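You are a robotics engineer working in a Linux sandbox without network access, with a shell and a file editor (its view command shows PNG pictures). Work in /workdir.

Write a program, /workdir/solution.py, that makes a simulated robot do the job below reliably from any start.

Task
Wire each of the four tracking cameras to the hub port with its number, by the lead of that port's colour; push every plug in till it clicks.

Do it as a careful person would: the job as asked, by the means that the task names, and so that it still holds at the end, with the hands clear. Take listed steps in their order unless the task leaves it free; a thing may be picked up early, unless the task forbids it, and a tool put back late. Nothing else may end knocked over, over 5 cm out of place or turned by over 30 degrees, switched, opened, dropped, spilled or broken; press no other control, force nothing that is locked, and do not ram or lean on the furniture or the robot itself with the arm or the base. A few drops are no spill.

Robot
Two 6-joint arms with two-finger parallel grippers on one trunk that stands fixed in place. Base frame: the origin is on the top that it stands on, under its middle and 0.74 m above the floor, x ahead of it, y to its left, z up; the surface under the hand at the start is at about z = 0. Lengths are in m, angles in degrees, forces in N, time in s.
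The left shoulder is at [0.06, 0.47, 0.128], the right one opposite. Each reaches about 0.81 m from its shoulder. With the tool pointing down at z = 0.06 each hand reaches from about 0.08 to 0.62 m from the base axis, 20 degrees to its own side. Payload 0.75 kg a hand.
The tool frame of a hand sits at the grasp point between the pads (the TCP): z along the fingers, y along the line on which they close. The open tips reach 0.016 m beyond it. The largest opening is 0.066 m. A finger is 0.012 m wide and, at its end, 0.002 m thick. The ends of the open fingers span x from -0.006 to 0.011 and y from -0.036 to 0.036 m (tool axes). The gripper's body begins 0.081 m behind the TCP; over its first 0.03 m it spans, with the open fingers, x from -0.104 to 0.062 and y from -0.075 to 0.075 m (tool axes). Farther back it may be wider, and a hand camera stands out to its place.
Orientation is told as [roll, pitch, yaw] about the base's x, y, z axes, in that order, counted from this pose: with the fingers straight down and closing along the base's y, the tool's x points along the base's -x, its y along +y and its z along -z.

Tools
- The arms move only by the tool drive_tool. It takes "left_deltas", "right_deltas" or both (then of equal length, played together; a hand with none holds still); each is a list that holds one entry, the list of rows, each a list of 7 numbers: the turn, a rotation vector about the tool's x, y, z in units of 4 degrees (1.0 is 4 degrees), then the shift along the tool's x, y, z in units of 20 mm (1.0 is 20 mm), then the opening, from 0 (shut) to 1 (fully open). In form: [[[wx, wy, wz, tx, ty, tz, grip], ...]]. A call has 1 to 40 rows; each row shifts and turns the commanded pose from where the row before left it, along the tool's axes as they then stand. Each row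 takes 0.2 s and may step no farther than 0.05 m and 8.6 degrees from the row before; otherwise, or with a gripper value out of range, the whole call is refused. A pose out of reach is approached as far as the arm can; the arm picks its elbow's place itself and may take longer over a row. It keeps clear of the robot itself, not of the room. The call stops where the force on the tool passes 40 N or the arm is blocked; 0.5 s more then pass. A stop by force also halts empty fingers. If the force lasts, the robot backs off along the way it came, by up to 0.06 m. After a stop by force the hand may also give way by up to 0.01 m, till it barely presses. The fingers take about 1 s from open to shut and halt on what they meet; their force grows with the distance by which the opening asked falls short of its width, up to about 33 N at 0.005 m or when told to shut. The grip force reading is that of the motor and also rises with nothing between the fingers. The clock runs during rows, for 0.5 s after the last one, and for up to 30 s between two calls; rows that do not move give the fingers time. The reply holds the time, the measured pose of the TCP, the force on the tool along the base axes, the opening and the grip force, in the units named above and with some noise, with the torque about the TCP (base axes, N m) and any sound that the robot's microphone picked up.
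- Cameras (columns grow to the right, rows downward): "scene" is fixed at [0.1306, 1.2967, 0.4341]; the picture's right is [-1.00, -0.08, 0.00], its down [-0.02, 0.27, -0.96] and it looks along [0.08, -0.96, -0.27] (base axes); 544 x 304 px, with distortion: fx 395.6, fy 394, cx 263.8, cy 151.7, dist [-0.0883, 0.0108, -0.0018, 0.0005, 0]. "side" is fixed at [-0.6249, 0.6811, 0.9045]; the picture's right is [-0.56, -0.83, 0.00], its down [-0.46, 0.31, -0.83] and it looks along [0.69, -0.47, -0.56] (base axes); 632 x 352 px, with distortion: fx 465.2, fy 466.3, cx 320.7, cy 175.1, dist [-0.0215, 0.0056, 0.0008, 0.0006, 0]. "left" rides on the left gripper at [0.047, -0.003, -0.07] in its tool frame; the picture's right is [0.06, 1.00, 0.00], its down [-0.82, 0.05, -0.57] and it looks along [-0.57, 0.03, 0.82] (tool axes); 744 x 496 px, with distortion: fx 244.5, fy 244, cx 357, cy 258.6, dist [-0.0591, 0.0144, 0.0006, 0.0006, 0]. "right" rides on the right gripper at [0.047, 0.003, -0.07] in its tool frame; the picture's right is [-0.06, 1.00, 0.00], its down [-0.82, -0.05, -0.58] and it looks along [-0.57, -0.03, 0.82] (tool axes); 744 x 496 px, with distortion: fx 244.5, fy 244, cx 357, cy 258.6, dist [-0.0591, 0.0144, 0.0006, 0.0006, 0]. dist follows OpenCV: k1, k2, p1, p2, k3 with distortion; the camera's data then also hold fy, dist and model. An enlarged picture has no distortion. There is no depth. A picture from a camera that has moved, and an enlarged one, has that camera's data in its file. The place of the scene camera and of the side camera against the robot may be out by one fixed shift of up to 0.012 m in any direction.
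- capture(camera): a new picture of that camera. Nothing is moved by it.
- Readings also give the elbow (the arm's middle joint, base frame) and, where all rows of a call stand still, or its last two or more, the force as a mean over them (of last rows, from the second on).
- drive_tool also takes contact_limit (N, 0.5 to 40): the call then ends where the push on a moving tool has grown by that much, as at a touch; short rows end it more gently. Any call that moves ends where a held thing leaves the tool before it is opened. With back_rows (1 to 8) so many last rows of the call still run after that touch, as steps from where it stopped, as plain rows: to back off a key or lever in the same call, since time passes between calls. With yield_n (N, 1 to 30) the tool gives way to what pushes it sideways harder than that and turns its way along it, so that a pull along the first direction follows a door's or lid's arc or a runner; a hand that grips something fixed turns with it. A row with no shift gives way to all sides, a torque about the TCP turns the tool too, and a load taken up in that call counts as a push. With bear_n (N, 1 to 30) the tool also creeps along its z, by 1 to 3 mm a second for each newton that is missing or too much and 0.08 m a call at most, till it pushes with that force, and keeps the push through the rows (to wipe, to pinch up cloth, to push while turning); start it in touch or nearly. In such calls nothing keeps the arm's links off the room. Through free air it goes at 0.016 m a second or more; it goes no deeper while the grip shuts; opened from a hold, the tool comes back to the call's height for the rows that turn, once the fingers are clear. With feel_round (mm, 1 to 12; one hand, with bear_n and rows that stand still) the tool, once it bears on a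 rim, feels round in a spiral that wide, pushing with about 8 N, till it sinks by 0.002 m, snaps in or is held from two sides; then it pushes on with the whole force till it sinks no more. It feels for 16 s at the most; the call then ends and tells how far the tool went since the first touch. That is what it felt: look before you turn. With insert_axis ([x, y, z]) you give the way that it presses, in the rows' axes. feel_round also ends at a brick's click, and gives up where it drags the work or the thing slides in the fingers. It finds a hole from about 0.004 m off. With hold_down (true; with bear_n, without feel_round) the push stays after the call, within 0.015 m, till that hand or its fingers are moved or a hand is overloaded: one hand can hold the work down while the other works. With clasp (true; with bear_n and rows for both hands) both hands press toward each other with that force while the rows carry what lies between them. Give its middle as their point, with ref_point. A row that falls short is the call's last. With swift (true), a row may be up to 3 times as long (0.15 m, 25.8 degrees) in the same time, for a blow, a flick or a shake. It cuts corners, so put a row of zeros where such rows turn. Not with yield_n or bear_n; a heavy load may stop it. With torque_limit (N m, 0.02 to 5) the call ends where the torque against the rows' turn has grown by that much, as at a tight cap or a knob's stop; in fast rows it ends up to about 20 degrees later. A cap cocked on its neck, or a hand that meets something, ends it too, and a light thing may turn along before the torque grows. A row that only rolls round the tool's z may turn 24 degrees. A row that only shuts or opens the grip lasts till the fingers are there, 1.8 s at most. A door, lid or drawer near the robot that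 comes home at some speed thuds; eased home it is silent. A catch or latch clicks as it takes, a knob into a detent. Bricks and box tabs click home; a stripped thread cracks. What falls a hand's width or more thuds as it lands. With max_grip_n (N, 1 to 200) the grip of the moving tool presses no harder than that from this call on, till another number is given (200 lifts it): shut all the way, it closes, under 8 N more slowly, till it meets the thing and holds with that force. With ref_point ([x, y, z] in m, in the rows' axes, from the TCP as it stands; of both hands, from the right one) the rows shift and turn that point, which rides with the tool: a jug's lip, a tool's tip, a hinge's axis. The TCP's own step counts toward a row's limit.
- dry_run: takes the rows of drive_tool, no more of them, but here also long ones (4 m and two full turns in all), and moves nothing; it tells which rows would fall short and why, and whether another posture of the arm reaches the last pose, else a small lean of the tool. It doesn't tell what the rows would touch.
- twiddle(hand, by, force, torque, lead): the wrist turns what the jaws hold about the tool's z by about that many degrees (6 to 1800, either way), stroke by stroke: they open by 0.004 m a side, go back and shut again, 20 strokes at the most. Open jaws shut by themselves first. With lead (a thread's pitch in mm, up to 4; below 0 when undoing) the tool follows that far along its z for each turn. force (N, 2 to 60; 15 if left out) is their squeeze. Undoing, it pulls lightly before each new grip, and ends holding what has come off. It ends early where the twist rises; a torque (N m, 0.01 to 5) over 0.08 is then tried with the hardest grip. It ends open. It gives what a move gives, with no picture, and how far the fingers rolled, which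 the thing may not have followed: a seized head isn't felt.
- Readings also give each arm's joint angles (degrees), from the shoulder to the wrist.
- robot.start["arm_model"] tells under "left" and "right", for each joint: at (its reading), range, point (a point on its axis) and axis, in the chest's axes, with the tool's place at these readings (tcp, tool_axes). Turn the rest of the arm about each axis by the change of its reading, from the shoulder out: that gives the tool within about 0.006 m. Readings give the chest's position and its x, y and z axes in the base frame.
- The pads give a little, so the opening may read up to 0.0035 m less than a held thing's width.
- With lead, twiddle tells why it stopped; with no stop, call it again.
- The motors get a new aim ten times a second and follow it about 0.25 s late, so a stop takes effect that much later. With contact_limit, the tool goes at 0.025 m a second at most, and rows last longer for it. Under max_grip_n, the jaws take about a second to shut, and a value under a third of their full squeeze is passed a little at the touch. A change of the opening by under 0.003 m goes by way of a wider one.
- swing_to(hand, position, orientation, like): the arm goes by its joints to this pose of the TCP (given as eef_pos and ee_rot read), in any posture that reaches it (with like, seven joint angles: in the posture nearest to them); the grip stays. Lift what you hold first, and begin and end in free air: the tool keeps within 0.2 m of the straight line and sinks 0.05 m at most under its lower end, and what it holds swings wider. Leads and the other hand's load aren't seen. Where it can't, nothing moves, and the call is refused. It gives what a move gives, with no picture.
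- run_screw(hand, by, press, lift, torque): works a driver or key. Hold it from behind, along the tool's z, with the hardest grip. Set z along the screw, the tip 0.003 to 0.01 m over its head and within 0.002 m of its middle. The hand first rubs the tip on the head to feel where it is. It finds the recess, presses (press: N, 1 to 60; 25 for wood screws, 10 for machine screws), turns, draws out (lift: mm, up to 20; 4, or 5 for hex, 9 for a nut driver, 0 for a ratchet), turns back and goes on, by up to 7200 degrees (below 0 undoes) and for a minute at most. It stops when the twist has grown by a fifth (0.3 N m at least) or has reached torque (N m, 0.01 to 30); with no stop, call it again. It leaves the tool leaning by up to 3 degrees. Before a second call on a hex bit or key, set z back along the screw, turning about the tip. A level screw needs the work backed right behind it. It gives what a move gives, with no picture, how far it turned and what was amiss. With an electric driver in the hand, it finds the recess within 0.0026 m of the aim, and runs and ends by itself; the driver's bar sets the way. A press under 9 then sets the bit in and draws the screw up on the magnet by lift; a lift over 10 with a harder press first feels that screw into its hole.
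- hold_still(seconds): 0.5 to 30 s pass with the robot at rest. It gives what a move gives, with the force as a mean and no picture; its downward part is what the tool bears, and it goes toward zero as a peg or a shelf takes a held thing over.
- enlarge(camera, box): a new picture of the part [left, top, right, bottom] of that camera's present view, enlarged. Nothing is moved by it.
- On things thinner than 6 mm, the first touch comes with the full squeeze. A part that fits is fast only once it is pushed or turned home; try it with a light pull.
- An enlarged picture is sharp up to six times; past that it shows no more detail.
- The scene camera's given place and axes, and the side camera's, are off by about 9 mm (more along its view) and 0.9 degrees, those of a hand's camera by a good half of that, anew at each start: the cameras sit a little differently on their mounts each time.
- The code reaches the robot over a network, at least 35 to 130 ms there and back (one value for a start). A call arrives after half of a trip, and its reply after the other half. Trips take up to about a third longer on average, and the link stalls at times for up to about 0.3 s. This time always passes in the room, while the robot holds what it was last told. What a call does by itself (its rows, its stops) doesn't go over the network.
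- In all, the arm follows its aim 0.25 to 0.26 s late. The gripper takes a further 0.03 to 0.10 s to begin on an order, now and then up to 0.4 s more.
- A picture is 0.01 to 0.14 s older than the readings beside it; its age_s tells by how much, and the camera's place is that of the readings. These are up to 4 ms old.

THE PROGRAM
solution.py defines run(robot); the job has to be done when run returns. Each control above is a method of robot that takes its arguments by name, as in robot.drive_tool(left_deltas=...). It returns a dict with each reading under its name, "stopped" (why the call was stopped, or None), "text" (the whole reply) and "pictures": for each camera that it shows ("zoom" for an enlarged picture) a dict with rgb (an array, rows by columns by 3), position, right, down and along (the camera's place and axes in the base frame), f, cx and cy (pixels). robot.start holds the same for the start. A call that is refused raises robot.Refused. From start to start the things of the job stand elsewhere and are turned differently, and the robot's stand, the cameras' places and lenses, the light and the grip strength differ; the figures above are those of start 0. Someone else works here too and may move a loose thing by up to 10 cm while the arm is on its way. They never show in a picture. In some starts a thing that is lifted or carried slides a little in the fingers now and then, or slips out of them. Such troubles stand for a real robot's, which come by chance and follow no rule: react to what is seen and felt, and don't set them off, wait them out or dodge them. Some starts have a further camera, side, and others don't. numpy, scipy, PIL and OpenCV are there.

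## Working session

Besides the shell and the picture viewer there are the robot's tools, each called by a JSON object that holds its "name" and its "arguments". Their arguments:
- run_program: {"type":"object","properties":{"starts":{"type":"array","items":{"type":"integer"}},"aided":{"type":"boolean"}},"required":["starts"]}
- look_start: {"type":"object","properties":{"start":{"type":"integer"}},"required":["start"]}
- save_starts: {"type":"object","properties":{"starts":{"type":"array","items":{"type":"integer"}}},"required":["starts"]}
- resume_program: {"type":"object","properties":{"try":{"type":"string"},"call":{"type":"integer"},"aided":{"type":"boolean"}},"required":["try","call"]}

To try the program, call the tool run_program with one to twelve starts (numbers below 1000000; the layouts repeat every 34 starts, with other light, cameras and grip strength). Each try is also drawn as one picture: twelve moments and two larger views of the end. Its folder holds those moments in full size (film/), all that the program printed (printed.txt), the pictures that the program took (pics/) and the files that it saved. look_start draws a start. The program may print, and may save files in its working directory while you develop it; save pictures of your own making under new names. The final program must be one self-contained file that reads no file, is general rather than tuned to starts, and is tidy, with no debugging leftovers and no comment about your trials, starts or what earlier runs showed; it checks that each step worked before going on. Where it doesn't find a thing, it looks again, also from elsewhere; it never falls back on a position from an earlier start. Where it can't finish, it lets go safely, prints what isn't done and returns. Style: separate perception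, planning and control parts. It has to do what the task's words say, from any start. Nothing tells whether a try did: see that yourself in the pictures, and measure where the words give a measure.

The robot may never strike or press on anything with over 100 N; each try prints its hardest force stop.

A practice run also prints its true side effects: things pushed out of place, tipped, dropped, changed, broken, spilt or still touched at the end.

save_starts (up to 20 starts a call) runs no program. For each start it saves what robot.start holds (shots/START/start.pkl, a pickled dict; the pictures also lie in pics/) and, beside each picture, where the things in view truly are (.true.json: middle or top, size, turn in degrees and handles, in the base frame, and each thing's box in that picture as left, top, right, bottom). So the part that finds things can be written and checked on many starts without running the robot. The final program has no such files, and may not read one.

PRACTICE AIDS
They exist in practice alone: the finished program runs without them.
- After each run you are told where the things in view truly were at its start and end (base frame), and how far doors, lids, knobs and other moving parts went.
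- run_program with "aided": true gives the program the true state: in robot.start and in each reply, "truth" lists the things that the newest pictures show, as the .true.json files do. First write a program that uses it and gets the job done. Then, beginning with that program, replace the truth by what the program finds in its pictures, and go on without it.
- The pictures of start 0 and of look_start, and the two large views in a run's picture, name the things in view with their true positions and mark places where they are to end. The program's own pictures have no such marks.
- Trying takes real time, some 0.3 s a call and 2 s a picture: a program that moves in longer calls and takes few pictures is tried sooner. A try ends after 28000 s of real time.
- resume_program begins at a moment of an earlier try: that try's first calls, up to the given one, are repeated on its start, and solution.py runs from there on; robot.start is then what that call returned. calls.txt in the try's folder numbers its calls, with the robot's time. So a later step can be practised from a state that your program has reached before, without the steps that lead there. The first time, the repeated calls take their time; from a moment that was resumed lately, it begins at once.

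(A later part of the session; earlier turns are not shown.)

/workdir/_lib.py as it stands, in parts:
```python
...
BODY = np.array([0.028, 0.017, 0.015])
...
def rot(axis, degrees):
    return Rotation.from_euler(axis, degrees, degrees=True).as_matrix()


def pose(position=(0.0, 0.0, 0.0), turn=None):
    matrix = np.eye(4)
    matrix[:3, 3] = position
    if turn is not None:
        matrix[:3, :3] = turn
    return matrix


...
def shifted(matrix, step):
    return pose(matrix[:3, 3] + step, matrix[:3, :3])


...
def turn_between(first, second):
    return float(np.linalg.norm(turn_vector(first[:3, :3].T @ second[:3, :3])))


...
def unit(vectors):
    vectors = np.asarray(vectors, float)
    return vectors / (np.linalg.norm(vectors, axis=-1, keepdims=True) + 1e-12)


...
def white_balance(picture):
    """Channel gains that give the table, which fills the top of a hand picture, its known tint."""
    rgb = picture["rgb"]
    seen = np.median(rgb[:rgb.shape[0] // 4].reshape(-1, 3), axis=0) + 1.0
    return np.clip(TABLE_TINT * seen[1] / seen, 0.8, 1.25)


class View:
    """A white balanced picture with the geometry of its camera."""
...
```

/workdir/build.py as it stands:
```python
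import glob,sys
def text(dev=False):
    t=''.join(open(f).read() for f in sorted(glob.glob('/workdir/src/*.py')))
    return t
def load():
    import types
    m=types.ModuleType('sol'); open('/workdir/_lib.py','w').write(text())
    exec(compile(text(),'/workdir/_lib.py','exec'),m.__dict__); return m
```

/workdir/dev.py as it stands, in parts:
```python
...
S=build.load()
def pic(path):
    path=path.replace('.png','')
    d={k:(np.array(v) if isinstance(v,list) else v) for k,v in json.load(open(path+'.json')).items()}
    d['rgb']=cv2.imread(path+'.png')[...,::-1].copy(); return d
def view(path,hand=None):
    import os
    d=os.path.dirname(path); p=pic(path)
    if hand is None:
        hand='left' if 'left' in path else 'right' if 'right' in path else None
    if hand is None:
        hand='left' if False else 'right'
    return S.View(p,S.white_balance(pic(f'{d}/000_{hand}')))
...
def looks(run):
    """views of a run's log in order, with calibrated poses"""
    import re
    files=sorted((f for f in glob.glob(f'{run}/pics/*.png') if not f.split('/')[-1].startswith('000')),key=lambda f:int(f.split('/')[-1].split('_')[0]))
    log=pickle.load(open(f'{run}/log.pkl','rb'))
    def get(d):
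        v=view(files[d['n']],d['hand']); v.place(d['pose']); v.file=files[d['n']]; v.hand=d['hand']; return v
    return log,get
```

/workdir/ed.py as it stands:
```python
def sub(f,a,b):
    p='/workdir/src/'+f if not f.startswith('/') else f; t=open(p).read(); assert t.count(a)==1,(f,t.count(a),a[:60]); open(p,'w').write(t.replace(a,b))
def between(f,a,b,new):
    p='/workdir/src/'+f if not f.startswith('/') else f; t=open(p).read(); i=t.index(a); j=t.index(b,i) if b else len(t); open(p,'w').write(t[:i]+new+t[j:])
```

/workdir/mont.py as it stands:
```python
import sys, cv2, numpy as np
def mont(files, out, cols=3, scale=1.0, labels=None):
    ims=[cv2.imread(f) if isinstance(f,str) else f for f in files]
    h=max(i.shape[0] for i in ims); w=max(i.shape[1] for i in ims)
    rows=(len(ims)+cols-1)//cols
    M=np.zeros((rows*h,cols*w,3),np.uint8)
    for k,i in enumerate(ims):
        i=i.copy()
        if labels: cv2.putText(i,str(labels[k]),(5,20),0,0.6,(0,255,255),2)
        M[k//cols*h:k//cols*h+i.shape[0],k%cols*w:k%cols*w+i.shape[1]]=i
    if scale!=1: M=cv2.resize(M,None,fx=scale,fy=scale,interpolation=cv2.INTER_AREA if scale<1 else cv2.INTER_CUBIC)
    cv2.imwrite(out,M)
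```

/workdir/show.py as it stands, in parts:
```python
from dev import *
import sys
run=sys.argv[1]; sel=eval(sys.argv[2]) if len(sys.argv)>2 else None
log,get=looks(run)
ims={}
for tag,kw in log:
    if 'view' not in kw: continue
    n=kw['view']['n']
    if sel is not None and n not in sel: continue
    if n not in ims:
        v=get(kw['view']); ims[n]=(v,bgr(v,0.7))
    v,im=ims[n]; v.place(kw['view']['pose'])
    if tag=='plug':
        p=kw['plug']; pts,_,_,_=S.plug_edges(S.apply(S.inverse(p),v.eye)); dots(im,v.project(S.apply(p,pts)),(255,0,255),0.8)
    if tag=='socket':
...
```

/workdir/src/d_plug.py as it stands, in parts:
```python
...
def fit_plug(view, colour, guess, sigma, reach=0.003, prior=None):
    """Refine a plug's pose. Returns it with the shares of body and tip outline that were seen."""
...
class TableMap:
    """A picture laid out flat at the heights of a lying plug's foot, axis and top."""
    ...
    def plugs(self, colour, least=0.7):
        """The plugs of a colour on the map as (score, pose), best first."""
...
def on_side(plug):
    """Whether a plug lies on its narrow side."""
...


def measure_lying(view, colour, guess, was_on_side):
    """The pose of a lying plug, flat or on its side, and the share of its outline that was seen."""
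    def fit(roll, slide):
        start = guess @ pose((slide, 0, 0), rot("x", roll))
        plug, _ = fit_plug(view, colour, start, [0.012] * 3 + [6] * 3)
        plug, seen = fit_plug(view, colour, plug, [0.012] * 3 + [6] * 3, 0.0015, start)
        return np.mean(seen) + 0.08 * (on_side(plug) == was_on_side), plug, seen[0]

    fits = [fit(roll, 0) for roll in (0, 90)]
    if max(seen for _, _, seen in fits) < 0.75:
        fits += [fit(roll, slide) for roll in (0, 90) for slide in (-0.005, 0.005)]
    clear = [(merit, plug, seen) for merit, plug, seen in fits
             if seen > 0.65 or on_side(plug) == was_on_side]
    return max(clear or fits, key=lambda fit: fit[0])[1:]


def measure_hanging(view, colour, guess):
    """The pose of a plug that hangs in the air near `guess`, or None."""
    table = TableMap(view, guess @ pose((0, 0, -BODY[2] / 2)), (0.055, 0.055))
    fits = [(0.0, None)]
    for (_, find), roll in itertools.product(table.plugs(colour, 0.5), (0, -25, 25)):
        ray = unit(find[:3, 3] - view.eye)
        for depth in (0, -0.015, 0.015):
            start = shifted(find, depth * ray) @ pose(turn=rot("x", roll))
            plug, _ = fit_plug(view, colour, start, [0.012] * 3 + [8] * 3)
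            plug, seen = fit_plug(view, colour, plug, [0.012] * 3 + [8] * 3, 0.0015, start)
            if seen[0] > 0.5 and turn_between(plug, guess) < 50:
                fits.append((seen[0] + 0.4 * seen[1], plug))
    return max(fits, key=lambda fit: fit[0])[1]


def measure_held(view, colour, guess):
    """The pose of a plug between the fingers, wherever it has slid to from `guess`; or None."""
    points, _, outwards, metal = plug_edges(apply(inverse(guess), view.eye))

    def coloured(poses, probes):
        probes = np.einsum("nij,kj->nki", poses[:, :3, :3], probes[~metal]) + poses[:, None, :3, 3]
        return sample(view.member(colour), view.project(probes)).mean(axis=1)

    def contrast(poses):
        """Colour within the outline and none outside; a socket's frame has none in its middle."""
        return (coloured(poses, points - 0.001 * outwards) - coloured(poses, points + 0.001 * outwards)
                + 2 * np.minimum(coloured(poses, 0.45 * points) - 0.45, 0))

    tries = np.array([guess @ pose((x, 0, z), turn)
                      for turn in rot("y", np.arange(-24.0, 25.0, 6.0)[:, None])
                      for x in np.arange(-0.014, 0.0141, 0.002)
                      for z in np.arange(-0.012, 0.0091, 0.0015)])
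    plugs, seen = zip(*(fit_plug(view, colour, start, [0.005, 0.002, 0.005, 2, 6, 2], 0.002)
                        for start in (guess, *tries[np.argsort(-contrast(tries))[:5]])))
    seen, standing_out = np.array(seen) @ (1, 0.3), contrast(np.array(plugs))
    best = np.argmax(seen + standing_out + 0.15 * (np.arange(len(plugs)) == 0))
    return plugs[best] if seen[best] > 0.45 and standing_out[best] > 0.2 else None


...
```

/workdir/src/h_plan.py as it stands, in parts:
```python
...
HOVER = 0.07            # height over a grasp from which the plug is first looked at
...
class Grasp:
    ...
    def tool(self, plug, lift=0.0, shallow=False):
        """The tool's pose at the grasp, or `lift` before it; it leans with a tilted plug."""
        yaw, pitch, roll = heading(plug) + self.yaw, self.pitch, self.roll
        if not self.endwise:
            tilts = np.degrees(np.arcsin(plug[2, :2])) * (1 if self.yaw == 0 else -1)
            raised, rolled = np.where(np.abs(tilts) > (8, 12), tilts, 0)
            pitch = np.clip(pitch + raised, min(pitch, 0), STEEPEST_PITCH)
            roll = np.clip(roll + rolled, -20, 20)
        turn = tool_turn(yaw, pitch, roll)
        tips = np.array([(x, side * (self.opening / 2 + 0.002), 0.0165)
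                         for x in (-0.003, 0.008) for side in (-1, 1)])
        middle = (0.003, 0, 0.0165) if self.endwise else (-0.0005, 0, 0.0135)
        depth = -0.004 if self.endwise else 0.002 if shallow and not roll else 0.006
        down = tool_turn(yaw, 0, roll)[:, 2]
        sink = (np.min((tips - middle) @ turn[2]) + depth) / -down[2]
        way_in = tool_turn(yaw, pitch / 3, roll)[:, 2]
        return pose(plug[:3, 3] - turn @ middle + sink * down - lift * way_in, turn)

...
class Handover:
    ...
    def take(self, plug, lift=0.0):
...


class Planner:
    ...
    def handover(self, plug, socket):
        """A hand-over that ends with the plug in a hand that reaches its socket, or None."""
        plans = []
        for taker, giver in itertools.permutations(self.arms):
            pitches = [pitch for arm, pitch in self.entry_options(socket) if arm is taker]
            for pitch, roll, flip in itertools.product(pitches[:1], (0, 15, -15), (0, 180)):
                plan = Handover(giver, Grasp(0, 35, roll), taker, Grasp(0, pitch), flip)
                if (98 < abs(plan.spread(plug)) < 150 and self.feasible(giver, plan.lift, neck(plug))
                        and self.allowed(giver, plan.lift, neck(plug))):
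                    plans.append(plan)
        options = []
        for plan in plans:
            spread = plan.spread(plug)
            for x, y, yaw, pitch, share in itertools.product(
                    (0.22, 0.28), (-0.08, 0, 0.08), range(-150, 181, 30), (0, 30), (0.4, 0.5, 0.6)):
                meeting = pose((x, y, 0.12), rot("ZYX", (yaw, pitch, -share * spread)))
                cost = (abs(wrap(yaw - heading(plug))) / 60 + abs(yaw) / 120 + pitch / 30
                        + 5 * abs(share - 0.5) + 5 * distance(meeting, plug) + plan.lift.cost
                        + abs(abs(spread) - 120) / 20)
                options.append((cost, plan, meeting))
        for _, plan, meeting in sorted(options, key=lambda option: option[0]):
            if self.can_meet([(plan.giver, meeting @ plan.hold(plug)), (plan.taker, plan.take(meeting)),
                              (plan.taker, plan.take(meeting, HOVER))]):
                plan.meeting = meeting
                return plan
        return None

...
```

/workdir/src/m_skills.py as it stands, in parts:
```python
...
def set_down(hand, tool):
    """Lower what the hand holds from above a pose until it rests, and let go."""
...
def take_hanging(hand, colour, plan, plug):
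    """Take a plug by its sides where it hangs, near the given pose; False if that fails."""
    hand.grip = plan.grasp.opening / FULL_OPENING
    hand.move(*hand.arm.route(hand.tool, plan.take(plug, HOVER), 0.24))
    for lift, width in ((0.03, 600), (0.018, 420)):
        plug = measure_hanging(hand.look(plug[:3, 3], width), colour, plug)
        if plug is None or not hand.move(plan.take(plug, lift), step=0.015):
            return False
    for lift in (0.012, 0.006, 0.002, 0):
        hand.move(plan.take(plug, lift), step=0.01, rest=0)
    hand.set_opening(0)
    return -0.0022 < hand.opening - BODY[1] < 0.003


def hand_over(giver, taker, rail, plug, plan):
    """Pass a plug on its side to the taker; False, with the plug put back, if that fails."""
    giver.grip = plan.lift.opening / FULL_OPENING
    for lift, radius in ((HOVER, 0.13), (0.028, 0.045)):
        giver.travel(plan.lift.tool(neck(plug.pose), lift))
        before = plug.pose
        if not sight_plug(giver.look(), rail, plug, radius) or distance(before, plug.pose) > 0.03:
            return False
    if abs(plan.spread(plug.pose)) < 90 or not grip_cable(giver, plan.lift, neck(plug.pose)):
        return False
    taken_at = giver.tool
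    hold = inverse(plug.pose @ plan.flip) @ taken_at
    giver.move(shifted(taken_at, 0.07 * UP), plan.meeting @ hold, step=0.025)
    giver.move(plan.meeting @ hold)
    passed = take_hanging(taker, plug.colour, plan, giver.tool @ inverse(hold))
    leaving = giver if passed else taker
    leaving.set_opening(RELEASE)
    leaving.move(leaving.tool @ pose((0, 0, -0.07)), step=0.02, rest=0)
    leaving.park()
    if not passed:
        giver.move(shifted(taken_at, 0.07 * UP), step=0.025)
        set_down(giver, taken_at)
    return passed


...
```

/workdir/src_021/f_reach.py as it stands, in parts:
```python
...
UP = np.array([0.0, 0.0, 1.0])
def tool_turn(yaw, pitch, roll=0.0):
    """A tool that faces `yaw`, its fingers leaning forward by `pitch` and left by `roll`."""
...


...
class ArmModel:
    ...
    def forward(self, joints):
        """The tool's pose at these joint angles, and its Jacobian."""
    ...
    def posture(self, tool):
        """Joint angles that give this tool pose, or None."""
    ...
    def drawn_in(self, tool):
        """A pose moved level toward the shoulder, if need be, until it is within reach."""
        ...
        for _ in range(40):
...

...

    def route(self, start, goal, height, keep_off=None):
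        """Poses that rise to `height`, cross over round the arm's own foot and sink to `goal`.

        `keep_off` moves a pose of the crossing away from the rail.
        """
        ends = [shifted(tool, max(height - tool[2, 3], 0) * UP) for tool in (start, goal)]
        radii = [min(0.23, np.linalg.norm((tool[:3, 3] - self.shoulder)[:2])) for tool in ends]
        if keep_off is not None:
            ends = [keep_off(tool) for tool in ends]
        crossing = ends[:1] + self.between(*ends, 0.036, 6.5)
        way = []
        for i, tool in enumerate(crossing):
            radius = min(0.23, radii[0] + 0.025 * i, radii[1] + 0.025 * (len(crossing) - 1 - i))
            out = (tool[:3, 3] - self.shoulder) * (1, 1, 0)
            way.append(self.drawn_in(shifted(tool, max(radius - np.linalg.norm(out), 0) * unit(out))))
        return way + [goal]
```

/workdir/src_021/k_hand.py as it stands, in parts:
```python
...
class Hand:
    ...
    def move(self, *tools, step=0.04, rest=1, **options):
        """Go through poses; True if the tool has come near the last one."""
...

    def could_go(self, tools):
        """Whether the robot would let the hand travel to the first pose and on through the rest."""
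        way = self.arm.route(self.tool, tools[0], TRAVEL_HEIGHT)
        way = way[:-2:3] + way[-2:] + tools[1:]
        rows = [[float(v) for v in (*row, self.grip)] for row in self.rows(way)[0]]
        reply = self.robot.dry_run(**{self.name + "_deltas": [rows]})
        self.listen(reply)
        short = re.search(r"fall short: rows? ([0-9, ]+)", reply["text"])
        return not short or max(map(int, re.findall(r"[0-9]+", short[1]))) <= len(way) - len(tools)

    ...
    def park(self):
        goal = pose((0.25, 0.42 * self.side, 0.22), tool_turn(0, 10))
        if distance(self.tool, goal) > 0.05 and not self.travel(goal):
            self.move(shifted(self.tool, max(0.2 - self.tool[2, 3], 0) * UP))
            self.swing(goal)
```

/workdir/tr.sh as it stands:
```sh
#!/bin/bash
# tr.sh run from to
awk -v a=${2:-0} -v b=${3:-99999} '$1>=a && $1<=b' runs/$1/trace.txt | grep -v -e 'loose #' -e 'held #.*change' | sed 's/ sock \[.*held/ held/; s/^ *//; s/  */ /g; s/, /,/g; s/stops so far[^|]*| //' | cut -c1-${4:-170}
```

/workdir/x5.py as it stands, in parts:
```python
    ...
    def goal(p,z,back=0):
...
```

{"name": "resume_program", "arguments": {"try": "021_start6", "call": 185}}

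```text
start 6: the program ran to its end; ended at 362 s after 68 calls; force stops 0; side effects: none; picture: runs/023_start6/film.png
truly, at the start (base frame, m): blue lead middle [0.252, -0.047, 0.003]; blue plug middle [0.24, 0.274, 0.008], turned 2.0 degrees; blue plug middle [0.264, -0.368, 0.008], turned -178.0 degrees; red lead middle [0.379, 0.22, 0.004]; red plug middle [0.407, 0.54, 0.008], turned -5.0 degrees; red plug middle [0.38, -0.097, 0.008], turned -172.0 degrees; green lead middle [0.343, -0.036, 0.003]; green plug middle [0.341, 0.282, 0.008], turned -4.0 degrees; green plug middle [0.352, -0.356, 0.008], turned -178.0 degrees; yellow lead middle [0.408, 0.101, 0.003]; yellow plug middle [0.447, 0.421, 0.008], turned -7.0 degrees; yellow plug middle [0.366, -0.217, 0.008], turned 169.0 degrees
truly, at the end (base frame, m): blue lead middle [0.252, -0.046, 0.003]; blue plug middle [0.24, 0.276, 0.008], turned 2.0 degrees; blue plug middle [0.264, -0.368, 0.008], turned -178.0 degrees; red lead middle [0.298, 0.129, 0.011]; red plug middle [0.461, 0.285, 0.034], turned -91.0 degrees; red plug middle [0.265, 0.001, 0.011], turned 103.0 degrees; green lead middle [0.326, -0.045, 0.003]; green plug middle [0.34, 0.275, 0.008], turned -1.0 degrees; green plug middle [0.349, -0.363, 0.008], turned -168.0 degrees; yellow lead middle [0.343, 0.103, 0.014]; yellow plug middle [0.461, 0.095, 0.034], turned -92.0 degrees; yellow plug middle [0.457, -0.088, 0.009], turned -61.0 degrees
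Not done: the red lead has 1 of its 2 plugs in.
Not done: the yellow lead has 1 of its 2 plugs in.
Not done: the green lead has 0 of its 2 plugs in.
Not done: the blue lead has 0 of its 2 plugs in.
{'search': 1, 'take': 3, 'gripfail': 1, 'down': 2, 'out': 2, 'short': 2, 'handfail': 1}
```

```bash
cd /workdir && ./tr.sh 023_start6 0 9999 170; python3 show.py runs/023_start6 'range(2,20)' 4 0.6
```

```text
263 c5 calib left True [-1.4,-2.4,-1.0] [0,0,0]
265 c7 calib right True [-1.2,-6.3,2.0] [0,0,0]
270 c11 SEARCHED []
270 c11 TASK red socket y 141 plug [263.8,105.2,7.5] [0,0,-19] gap 207 tries 0 
273 c13 sockets #4 [('r',477,142,35)]
273 c14 TASK red socket y 141 plug [263.8,105.2,7.5] [0,0,-19] gap 207 tries 0 
273 c14 take left grasp(0,25,0) clear 94
276 c16 lying #6 red [252.2,106.2,23.1] [-4,-5,-21] 0.57
278 c18 lying #7 red [257.2,104.8,18.1] [12,1,-20] 0.57
283 c22 closed in True [0.4,-0.8,-1.2]
284 c23 shut 0.014
286 c25 GRIP FAILED
286 c25 TASK red socket y 141 plug [257.2,104.8,18.1] [90,0,-20] gap 213 tries 1 
286 c25 handover None
286 c25 shift ('left','grasp(90,40,0)','[260.0,0.0,7.5] [0,0,-20]')
286 c25 take left grasp(90,40,0) clear 94
291 c27 lying #8 red [260.9,102.4,13.2] [91,-3,-23] 0.49
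293 c29 lying #9 red [260.8,105.1,12.2] [123,-1,-20] 0.9
297 c32 closed in True [1.5,1.8,-1.0]
298 c33 shut 0.0269
309 c43 set down [278.6,23.2,28.2] [-180,-17,-110]
309 c43 TASK red socket y 141 plug [276.0,16.0,7.5] [0,0,-20] gap 193 tries 2 
309 c43 take left grasp(0,25,0) clear 91
314 c45 lying #12 red [272.8,1.4,10.5] [117,-2,-1] 0.89
314 c45 TASK red socket y 141 plug [272.8,1.4,10.5] [117,-2,-1] gap 196 tries 3 
314 c45 handover ('right','grasp(0,35,0)','spread',-116,'[220.0,0.0,120.0] [70,30,120]')
324 c48 lying #13 red [259.0,2.4,15.4] [89,14,-12] 0.56
326 c50 lying #14 red [265.8,4.3,8.6] [98,1,2] 0.62
332 c55 shut 0.0031
341 c58 ! left left OUT: row 11 (row 11: joint 5 at its end (1 is at the shoulder); short by 0.023 m and 7.0 degrees)
341 c58 ! move short left [269.2,192.1,243.6] [145,-16,-131] wanted [285.5,38.4,151.6] [120,-19,-85]
341 c59 hanging #15 None
343 c61 ! left left OUT: row 1 (row 1: joint 5 at its end (1 is at the shoulder); short by 0.017 m and 0.0 degrees)
343 c61 ! move short left [269.2,191.7,243.9] [145,-16,-131] wanted [309.5,177.6,299.0] [145,-16,-131]
357 c68 set down [220.1,1.7,17.5] [180,35,-179]
357 c68 HANDED FalseTraceback (most recent call last):
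  File "/workdir/show.py", line 11, in <module>
    v=get(kw['view']); ims[n]=(v,bgr(v,0.7))
  File "/workdir/dev.py", line 33, in get
    v=view(files[d['n']],d['hand']); v.place(d['pose']); v.file=files[d['n']]; v.hand=d['hand']; return v
  File "/workdir/dev.py", line 16, in view
    return S.View(p,S.white_balance(pic(f'{d}/000_{hand}')))
                                    ~~~^^^^^^^^^^^^^^^^^^^
  File "/workdir/dev.py", line 7, in pic
    d={k:(np.array(v) if isinstance(v,list) else v) for k,v in json.load(open(path+'.json')).items()}
                                                                         ~~~~^^^^^^^^^^^^^^
FileNotFoundError: [Errno 2] No such file or directory: 'runs/023_start6/pics/000_left.json'
```

View /workdir/v/a.png

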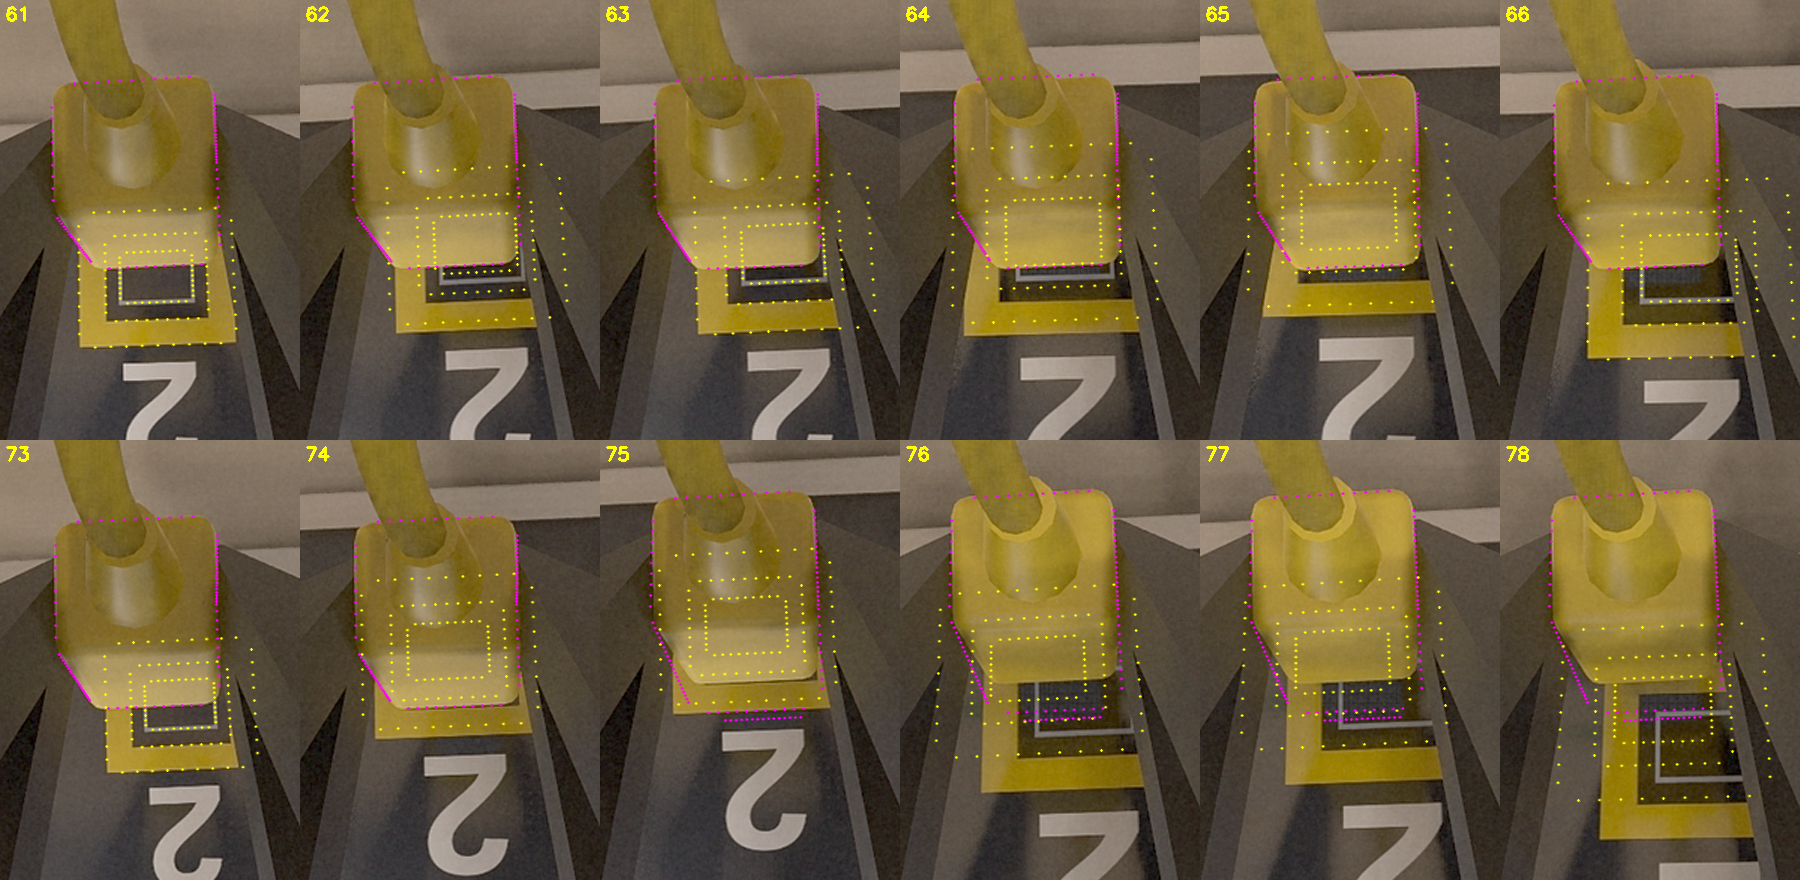

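```bash
cd /workdir && python3 - <<'E'
from ed import *
sub('/workdir/dev.py',"    return S.View(p,S.white_balance(pic(f'{d}/000_{hand}')))","""    if not os.path.exists(f'{d}/000_{hand}.json'): d='/workdir/shots/%s/pics'%d.split('start')[1].split('/')[0]
    return S.View(p,S.white_balance(pic(f'{d}/000_{hand}')))""")
E
cat > t20.py <<'E'
from dev import *
import sys
def new(view,colour,guess):
    def fit(roll,slide=0,depth=0):
        start=S.shifted(guess,depth*S.unit(guess[:3,3]-view.eye))@S.pose((slide,0,0),S.rot('x',roll))
        plug,_=S.fit_plug(view,colour,start,[0.012]*3+[6]*3)
        plug,seen=S.fit_plug(view,colour,plug,[0.012]*3+[6]*3,0.0015,start)
        return seen,plug
    out=[]
    for roll in range(0,180,22):
        s,p=fit(roll); out.append((s[0],s[1],S.Rotation.from_matrix(p[:3,:3]).as_euler('xyz',degrees=True)[0],p[2,3]*1000,roll))
    return sorted(out,key=lambda o:-o[0]-0.4*o[1])
for run in sys.argv[1:]:
    log,get=looks('runs/'+run); k=0
    for tag,kw in log:
        if tag=='plug' and kw['kind']=='lying':
            v=get(kw['view']); p=kw['plug']; s=S.fit_plug(v,kw['colour'],p,[1e-5]*3+[.01]*3,0.0005)[1]
            if s[0]<0.72:
                k+=1
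                if k%2: continue
                t=time.time(); o=new(v,kw['colour'],kw['guess']); t=time.time()-t
                print(run[4:],kw['view']['n'],kw['colour'][0],'old %.2f r%d z%d'%(s[0],S.Rotation.from_matrix(p[:3,:3]).as_euler('xyz',degrees=True)[0],p[2,3]*1000),'|',*['%.2f/%.1f r%d z%d (%d) |'%x for x in o[:3]])
print(t)
E
python3 t20.py 021_start6 021_start8 023_start6
```

```text
start6 52 r old 0.71 r-13 z5 | 0.89/0.9 r71 z8 (66) | 0.86/0.9 r70 z8 (44) | 0.71/0.5 r-13 z5 (0) |
start6 63 r old 0.68 r-20 z15 | 0.90/0.7 r125 z12 (110) | 0.90/0.7 r125 z12 (132) | 0.68/0.9 r-20 z15 (0) |
start6 130 r old 0.69 r83 z7 | 0.85/0.8 r110 z7 (110) | 0.85/0.8 r110 z7 (132) | 0.78/0.7 r174 z10 (154) |
start6 137 r old 0.55 r3 z8 | 0.88/0.8 r119 z10 (110) | 0.82/0.8 r121 z9 (132) | 0.69/0.7 r127 z4 (154) |
start6 143 r old 0.60 r-1 z22 | 0.90/0.8 r122 z9 (110) | 0.90/0.8 r123 z9 (132) | 0.72/0.7 r35 z3 (44) |
start6 154 r old 0.62 r3 z11 | 0.89/0.6 r131 z12 (154) | 0.88/0.6 r125 z10 (110) | 0.88/0.5 r129 z11 (132) |
start6 156 r old 0.47 r-3 z14 | 0.91/0.8 r125 z10 (110) | 0.91/0.8 r126 z10 (132) | 0.74/0.6 r34 z6 (44) |
start6 190 y old 0.70 r85 z10 | 0.89/0.9 r86 z10 (66) | 0.85/0.8 r10 z10 (22) | 0.76/0.8 r-176 z11 (154) |
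start6 207 y old 0.70 r-14 z11 | 0.89/0.7 r62 z9 (88) | 0.90/0.6 r60 z8 (44) | 0.90/0.6 r61 z8 (66) |
start6 215 y old 0.51 r12 z16 | 0.91/0.6 r48 z13 (22) | 0.91/0.5 r49 z13 (44) | 0.90/0.5 r50 z13 (66) |
start6 217 y old 0.45 r-6 z21 | 0.89/0.5 r50 z13 (88) | 0.88/0.4 r50 z13 (44) | 0.88/0.4 r50 z13 (66) |
start6 221 y old 0.24 r3 z6 | 0.91/0.9 r50 z12 (44) | 0.91/0.9 r51 z12 (66) | 0.91/0.9 r50 z12 (22) |
start6 227 y old 0.39 r-4 z14 | 0.90/0.9 r70 z9 (44) | 0.89/0.9 r70 z9 (66) | 0.89/0.9 r70 z9 (88) |
start8 47 g old 0.70 r0 z6 | 0.66/0.8 r91 z11 (88) | 0.69/0.4 r0 z6 (0) | 0.69/0.4 r179 z7 (176) |
start8 76 r old 0.70 r107 z12 | 0.69/0.9 r43 z14 (66) | 0.70/0.8 r107 z12 (88) | 0.70/0.8 r108 z12 (110) |
start8 131 r old 0.69 r94 z11 | 0.82/0.8 r112 z18 (110) | 0.81/0.8 r111 z18 (88) | 0.75/0.8 r137 z18 (132) |
start8 134 r old 0.56 r13 z14 | 0.79/0.7 r111 z16 (110) | 0.79/0.7 r111 z16 (132) | 0.59/0.4 r24 z9 (22) |
start8 144 r old 0.44 r-1 z16 | 0.64/0.7 r113 z11 (132) | 0.62/0.7 r112 z12 (110) | 0.51/0.4 r39 z-4 (44) |
start8 156 r old 0.56 r6 z16 | 0.81/0.7 r111 z12 (132) | 0.78/0.7 r110 z13 (110) | 0.57/0.9 r94 z24 (88) |
start8 160 r old 0.54 r6 z15 | 0.80/0.7 r110 z13 (110) | 0.78/0.8 r112 z13 (132) | 0.65/0.9 r19 z6 (22) |
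start8 175 r old 0.65 r-4 z17 | 0.89/0.8 r113 z13 (110) | 0.88/0.9 r114 z13 (132) | 0.62/0.7 r86 z32 (88) |
start8 179 r old 0.59 r2 z17 | 0.86/0.8 r114 z12 (132) | 0.86/0.8 r113 z12 (110) | 0.68/0.9 r20 z7 (22) |
start6 7 r old 0.00 r11 z18 | 0.00/0.0 r0 z23 (0) | 0.00/0.0 r22 z23 (22) | 0.00/0.0 r43 z23 (44) |
start6 9 r old 0.00 r122 z12 | 0.21/0.5 r132 z19 (132) | 0.00/0.0 r0 z13 (0) | 0.00/0.0 r22 z13 (22) |
start6 13 r old 0.00 r89 z15 | 0.00/0.0 r0 z10 (0) | 0.00/0.0 r21 z10 (22) | 0.00/0.0 r43 z10 (44) |
0.05166745185852051
```

```bash
cd /workdir && grep -h 'shut' runs/02[12]_*/trace.txt | awk '{print $4}' | sort | uniq -c | awk '$2>0.012 && $2<0.024 {printf "%s:%s ",$2,$1}'; python3 - <<'E'
from ed import *
between('d_plug.py','def measure_lying','def measure_hanging','''def fit_rolled(view, colour, start):
    """Fit a plug from one first guess; returns its merit, its pose and the share of body seen."""
    plug, _ = fit_plug(view, colour, start, [0.012] * 3 + [6] * 3)
    plug, seen = fit_plug(view, colour, plug, [0.012] * 3 + [6] * 3, 0.0015, start)
    return 0.7 * seen[0] + 0.3 * seen[1], plug, seen[0]


def measure_lying(view, colour, guess, was_on_side):
    """The pose of a lying plug, however it is rolled, and the share of its outline that was seen."""
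    fits = []
    for slide in (0, -0.005, 0.005):
        if all(seen < 0.75 for _, _, seen in fits):
            fits += [fit_rolled(view, colour, guess @ pose((slide, 0, 0), rot("x", roll)))
                     for roll in np.arange(-67.5, 91, 22.5)]
    clear = [fit for fit in fits if fit[2] > 0.65 or on_side(fit[1]) == was_on_side]
    _, plug, seen = max(clear or fits, key=lambda fit: fit[0] + 0.06 * (on_side(fit[1]) == was_on_side)
                        + 0.03 * (fit[1][2, 2] > 0.98))
    return plug @ pose(turn=rot("x", 180 * (plug[2, 2] < 0))), seen


''')
between('d_plug.py','def measure_hanging','def measure_held','''def measure_hanging(view, colour, guess):
    """The pose of a plug that hangs in the air near `guess`, or None."""
    table = TableMap(view, guess @ pose((0, 0, -BODY[2] / 2)), (0.055, 0.055))
    fits = [fit_rolled(view, colour, shifted(find, depth * unit(find[:3, 3] - view.eye))
                       @ pose(turn=rot("YX", (pitch, roll))))
            for _, find in table.plugs(colour, 0.4)[:2] for depth in (-0.012, 0, 0.012)
            for pitch in (-15, 0, 15) for roll in (-44, -22, 0, 22, 44)]
    _, plug, seen = max(fits, key=lambda fit: fit[0], default=(0, None, 0))
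    return plug if seen > 0.55 and turn_between(plug, guess) < 50 else None


''')
sub('f_reach.py','''    def route(self''','''    def arc(self, joints, goal):
        """Poses on the way to `goal` when all joints turn evenly from these angles."""
        end = self.posture(goal)
        if end is None:
            return [goal]
        way = [self.forward(angles)[0]
               for angles in np.linspace(joints, end, int(np.abs(end - joints).max() / 6) + 2)]
        lowest = min(way[0][2, 3], goal[2, 3])
        return [shifted(tool, max(lowest - tool[2, 3], 0) * UP) for tool in way[1:-1]] + [goal]

    def route(self''')
sub('k_hand.py','''    def could_go(self''','''    def sweep(self, goal):
        """Go through free air to a pose that is turned far from the present one."""
        return self.move(*self.arm.arc(np.array(self.reply[self.name + "_joint angles"]), goal))

    def could_go(self''')
sub('k_hand.py','''        goal = pose((0.25, 0.42 * self.side, 0.22), tool_turn(0, 10))
        if distance''','''        goal = pose((0.25, 0.42 * self.side, 0.22), tool_turn(0, 10))
        if self.tool[2, 2] > -0.65 and self.tool[2, 3] > 0.08:
            self.sweep(goal)
        if distance''')
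sub('m_skills.py','''    hand.move(*hand.arm.route(hand.tool, plan.take(plug, HOVER), 0.24))
''','''    if not (hand.sweep(plan.take(plug, 1.6 * HOVER)) and hand.move(plan.take(plug, HOVER))):
        return False
''')
sub('m_skills.py','''    giver.move(shifted(taken_at, 0.07 * UP), plan.meeting @ hold, step=0.025)
    giver.move(plan.meeting @ hold)
''','''    giver.move(shifted(taken_at, 0.08 * UP), step=0.025)
    giver.sweep(plan.meeting @ hold)
    giver.move(plan.meeting @ hold)
''')
sub('m_skills.py','''    if not passed:
        giver.move(shifted(taken_at, 0.07 * UP), step=0.025)
        set_down(giver, taken_at)
''','''    if passed:
        taker.sweep(taker.arm.drawn_in(pose(taker.tool[:3, 3], tool_turn(0, plan.grasp.pitch))))
    else:
        giver.sweep(shifted(taken_at, 0.08 * UP))
        set_down(giver, taken_at)
''')
sub('h_plan.py','(plan.taker, plan.take(meeting, HOVER))]','(plan.taker, plan.take(meeting, 1.6 * HOVER))]')
sub('h_plan.py','roll = np.clip(roll + rolled, -20, 20)','roll = np.clip(roll + rolled, -25, 25)')
E
ls runs/023_start6/pics | head -8; python3 mkres.py 021_start6 r1,y1 r 4 >/dev/null
```

```text
0.0137:1 0.0139:4 0.014:3 0.0151:1 0.0157:11 0.0158:23 0.0159:71 0.016:17 0.0161:23 0.0162:3 0.0163:1 0.0169:1 0.0182:1 216_left.json
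216_left.png
220_left.json
220_left.png
222_right.json
222_right.png
225_left.json
225_left.png
```

{"name": "resume_program", "arguments": {"try": "021_start6", "call": 185}}

```text
start 6: the program ran to its end; ended at 393 s after 82 calls; force stops 0; side effects: none; picture: runs/024_start6/film.png
truly, at the start (base frame, m): blue lead middle [0.252, -0.047, 0.003]; blue plug middle [0.24, 0.274, 0.008], turned 2.0 degrees; blue plug middle [0.264, -0.368, 0.008], turned -178.0 degrees; red lead middle [0.379, 0.22, 0.004]; red plug middle [0.407, 0.54, 0.008], turned -5.0 degrees; red plug middle [0.38, -0.097, 0.008], turned -172.0 degrees; green lead middle [0.343, -0.036, 0.003]; green plug middle [0.341, 0.282, 0.008], turned -4.0 degrees; green plug middle [0.352, -0.356, 0.008], turned -178.0 degrees; yellow lead middle [0.408, 0.101, 0.003]; yellow plug middle [0.447, 0.421, 0.008], turned -7.0 degrees; yellow plug middle [0.366, -0.217, 0.008], turned 169.0 degrees
truly, at the end (base frame, m): blue lead middle [0.252, -0.046, 0.003]; blue plug middle [0.24, 0.275, 0.008], turned 1.0 degrees; blue plug middle [0.264, -0.368, 0.008], turned -178.0 degrees; red lead middle [0.364, 0.157, 0.027]; red plug middle [0.461, 0.285, 0.034], turned -91.0 degrees; red plug middle [0.462, 0.145, 0.034], turned -90.0 degrees; green lead middle [0.327, -0.045, 0.003]; green plug middle [0.34, 0.275, 0.008], turned -1.0 degrees; green plug middle [0.349, -0.363, 0.008], turned -168.0 degrees; yellow lead middle [0.329, 0.107, 0.014]; yellow plug middle [0.461, 0.095, 0.034], turned -92.0 degrees; yellow plug middle [0.435, -0.085, 0.008], turned -124.0 degrees
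Not done: the yellow lead has 1 of its 2 plugs in.
Not done: the green lead has 0 of its 2 plugs in.
Not done: the blue lead has 0 of its 2 plugs in.
{'search': 1, 'take': 3, 'down': 1, 'handed': 1, 'in': 1}
```

```bash
cd /workdir; python3 - <<'E'
from ed import *
sub('/workdir/dev.py',"    log=pickle.load(open(f'{run}/log.pkl','rb'))\n","    log=pickle.load(open(f'{run}/log.pkl','rb'))\n    files=files[len(files)-sum(t=='look' for t,_ in log):]\n")
E
./tr.sh 024_start6 270 9999 150; python3 show.py runs/024_start6 'range(9,19)' 4 0.6
```

```text
270 c11 SEARCHED []
270 c11 TASK red socket y 141 plug [263.7,105.3,7.5] [0,0,-19] gap 207 tries 0 
273 c13 sockets #4 [('r',477,142,35)]
273 c14 TASK red socket y 141 plug [263.7,105.3,7.5] [0,0,-19] gap 207 tries 0 
273 c14 take left grasp(0,25,0) clear 94
276 c16 lying #6 red [263.2,103.3,10.7] [-57,-1,-21] 0.89
276 c16 TASK red socket y 141 plug [263.2,103.3,10.7] [-57,-1,-21] gap 207 tries 1 
276 c16 handover None
276 c16 shift ('left','grasp(90,40,0)','[260.0,0.0,7.5] [0,0,-21]')
276 c16 take left grasp(90,40,0) clear 89
282 c18 lying #7 red [262.5,108.5,12.2] [-56,0,-19] 0.9
284 c20 lying #8 red [261.7,108.2,12.2] [-55,-1,-20] 0.9
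288 c23 closed in True [1.3,-1.0,-0.5]
289 c24 shut 0.0269
301 c34 set down [262.7,31.2,28.2] [-180,-17,-111]
301 c34 TASK red socket y 141 plug [260.0,24.0,7.5] [0,0,-21] gap 209 tries 2 
301 c34 take left grasp(0,25,0) clear 94
306 c36 lying #11 red [259.8,10.9,9.5] [-60,-3,-11] 0.84
306 c36 TASK red socket y 141 plug [259.8,10.9,9.5] [-60,-3,-11] gap 209 tries 3 
306 c36 handover ('right','grasp(0,35,0)','spread',-119,'[220.0,80.0,120.0] [72,30,120]')
316 c39 lying #12 red [254.8,12.7,5.6] [-62,1,-11] 0.89
319 c41 lying #13 red [258.2,12.3,5.7] [-61,-2,-11] 0.88
325 c45 ! right stopped in row 4 (right hand): LIMIT
326 c46 shut 0.0031
341 c52 hanging #14 [2.1,-2.8,-5.9] [-40,0,-11]
347 c54 hanging #15 [-3.5,-3.5,0.8] [1,0,1]
356 c60 shut 0.016
369 c64 HANDED True
372 c67 msock #16 [-0.9,-0.1,-0.2]
372 c67 sight True off [-55.1,0.2,0.4] held [-0.3,0.3,12.3] [180,-25,179]
375 c69 msock #17 [0.3,-0.0,-0.2]
375 c69 sight True off [-32.9,-0.4,0.6] held [-0.3,0.3,12.3] [180,-25,179]
376 c71 msock #18 [0.0,0.4,-0.2]
376 c71 sight True off [-15.3,-0.4,0.1] held [-0.3,0.3,12.3] [180,-25,179]
383 c78 enter True 7 [-6.8,-0.3,0.3] [-2.5,-1.0,0.9] [1.5,1.0,0.4] [2.7,0.3,-0.8] [6.1,0.6,-0.6]
386 c79 ! left the left tool went since the first touch: [0.0074,-0.0001,-0.0015] | heard: snap | stopped in row 2 (left hand): it sank and bears agai
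386 c79 bear 16 1 [5.0,-4.3,2.0] spare 114
386 c79 home True [14.0,0.6,-3.2]
389 c82 sockets #19 []
```

View /workdir/v/a.png

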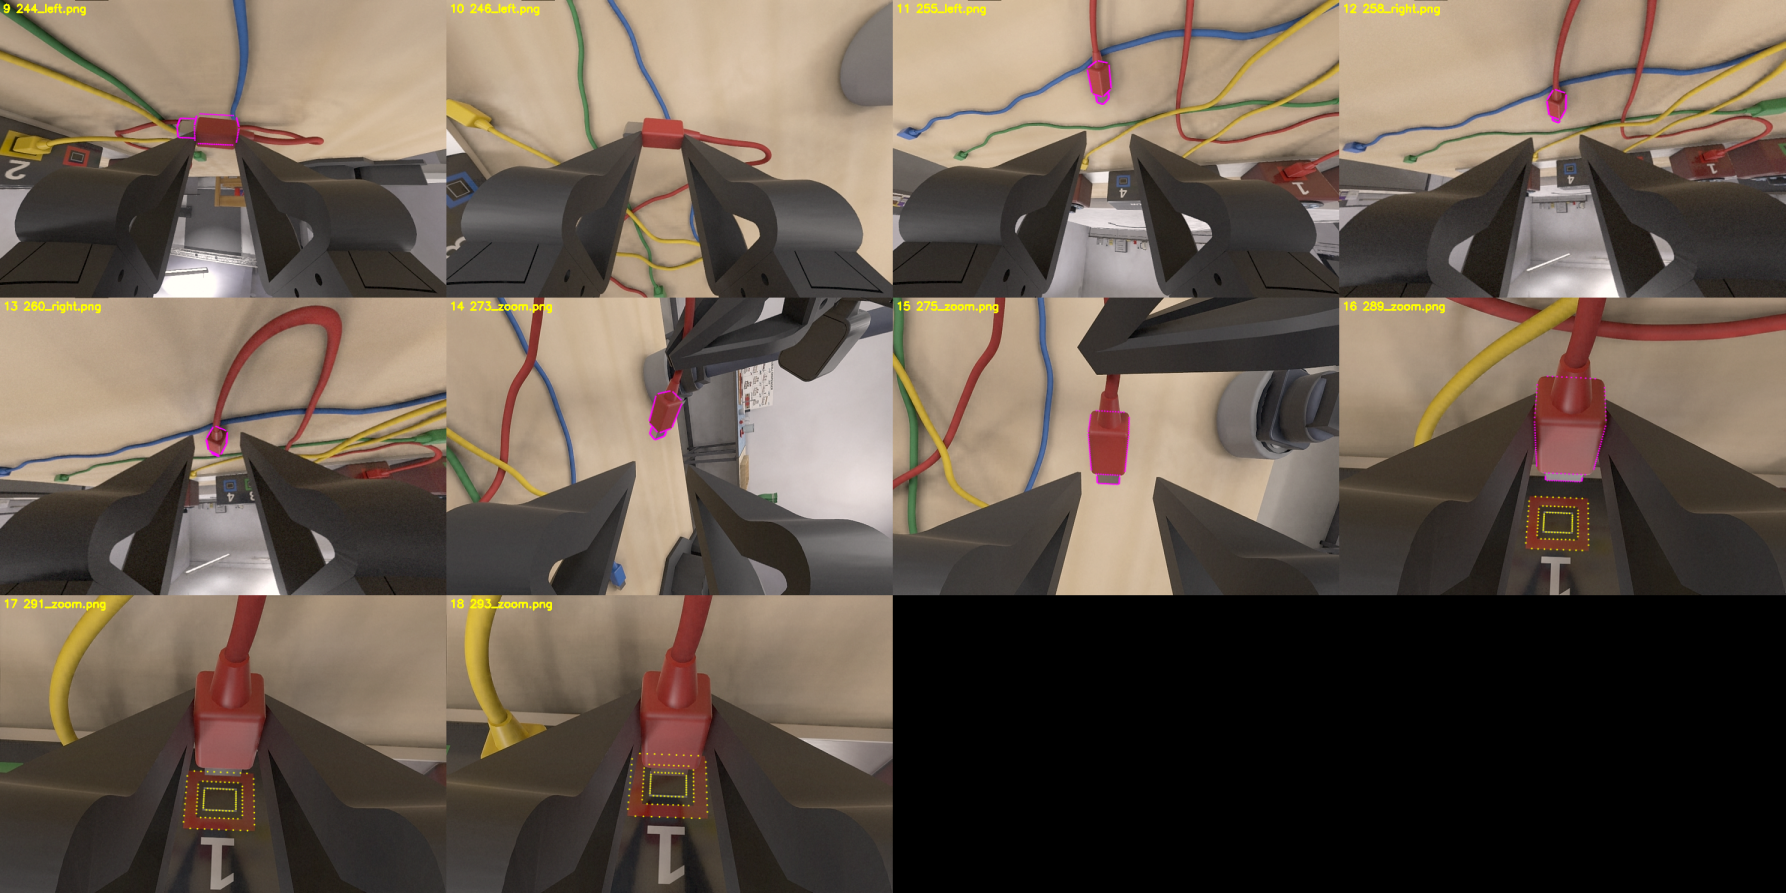

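```bash
cd /workdir; wc -l src/*.py; tail -5 runs/021_start6/printed.txt; tail -3 runs/021_start6/calls.txt; cat mk.py
```

```text
   88 src/a_head.py
  149 src/b_view.py
  139 src/c_socket.py
  255 src/d_plug.py
   62 src/e_finger.py
  126 src/f_reach.py
  117 src/g_room.py
  291 src/h_plan.py
  157 src/k_hand.py
  352 src/m_skills.py
  261 src/p_job.py
 1997 total
Not done: the red lead has 1 of its 2 plugs in.
Not done: the yellow lead has 1 of its 2 plugs in.
{'search': 2, 'take': 68, 'down': 20, 'in': 7, 'pop': 1, 'badhold': 2, 'closefail': 8, 'pull': 4, 'gripfail': 8, 'cameout': 1, 'covered': 4, 'again': 6, 'short': 1}
938 1403.6 s drive_tool
939 1403.7 s capture
940 1409.7 s drive_tool
import sys,build
t=build.text()
for f in sys.argv[1:]: t+=open(f).read()
open('/workdir/solution.py','w').write(t); compile(t,'s','exec')
```

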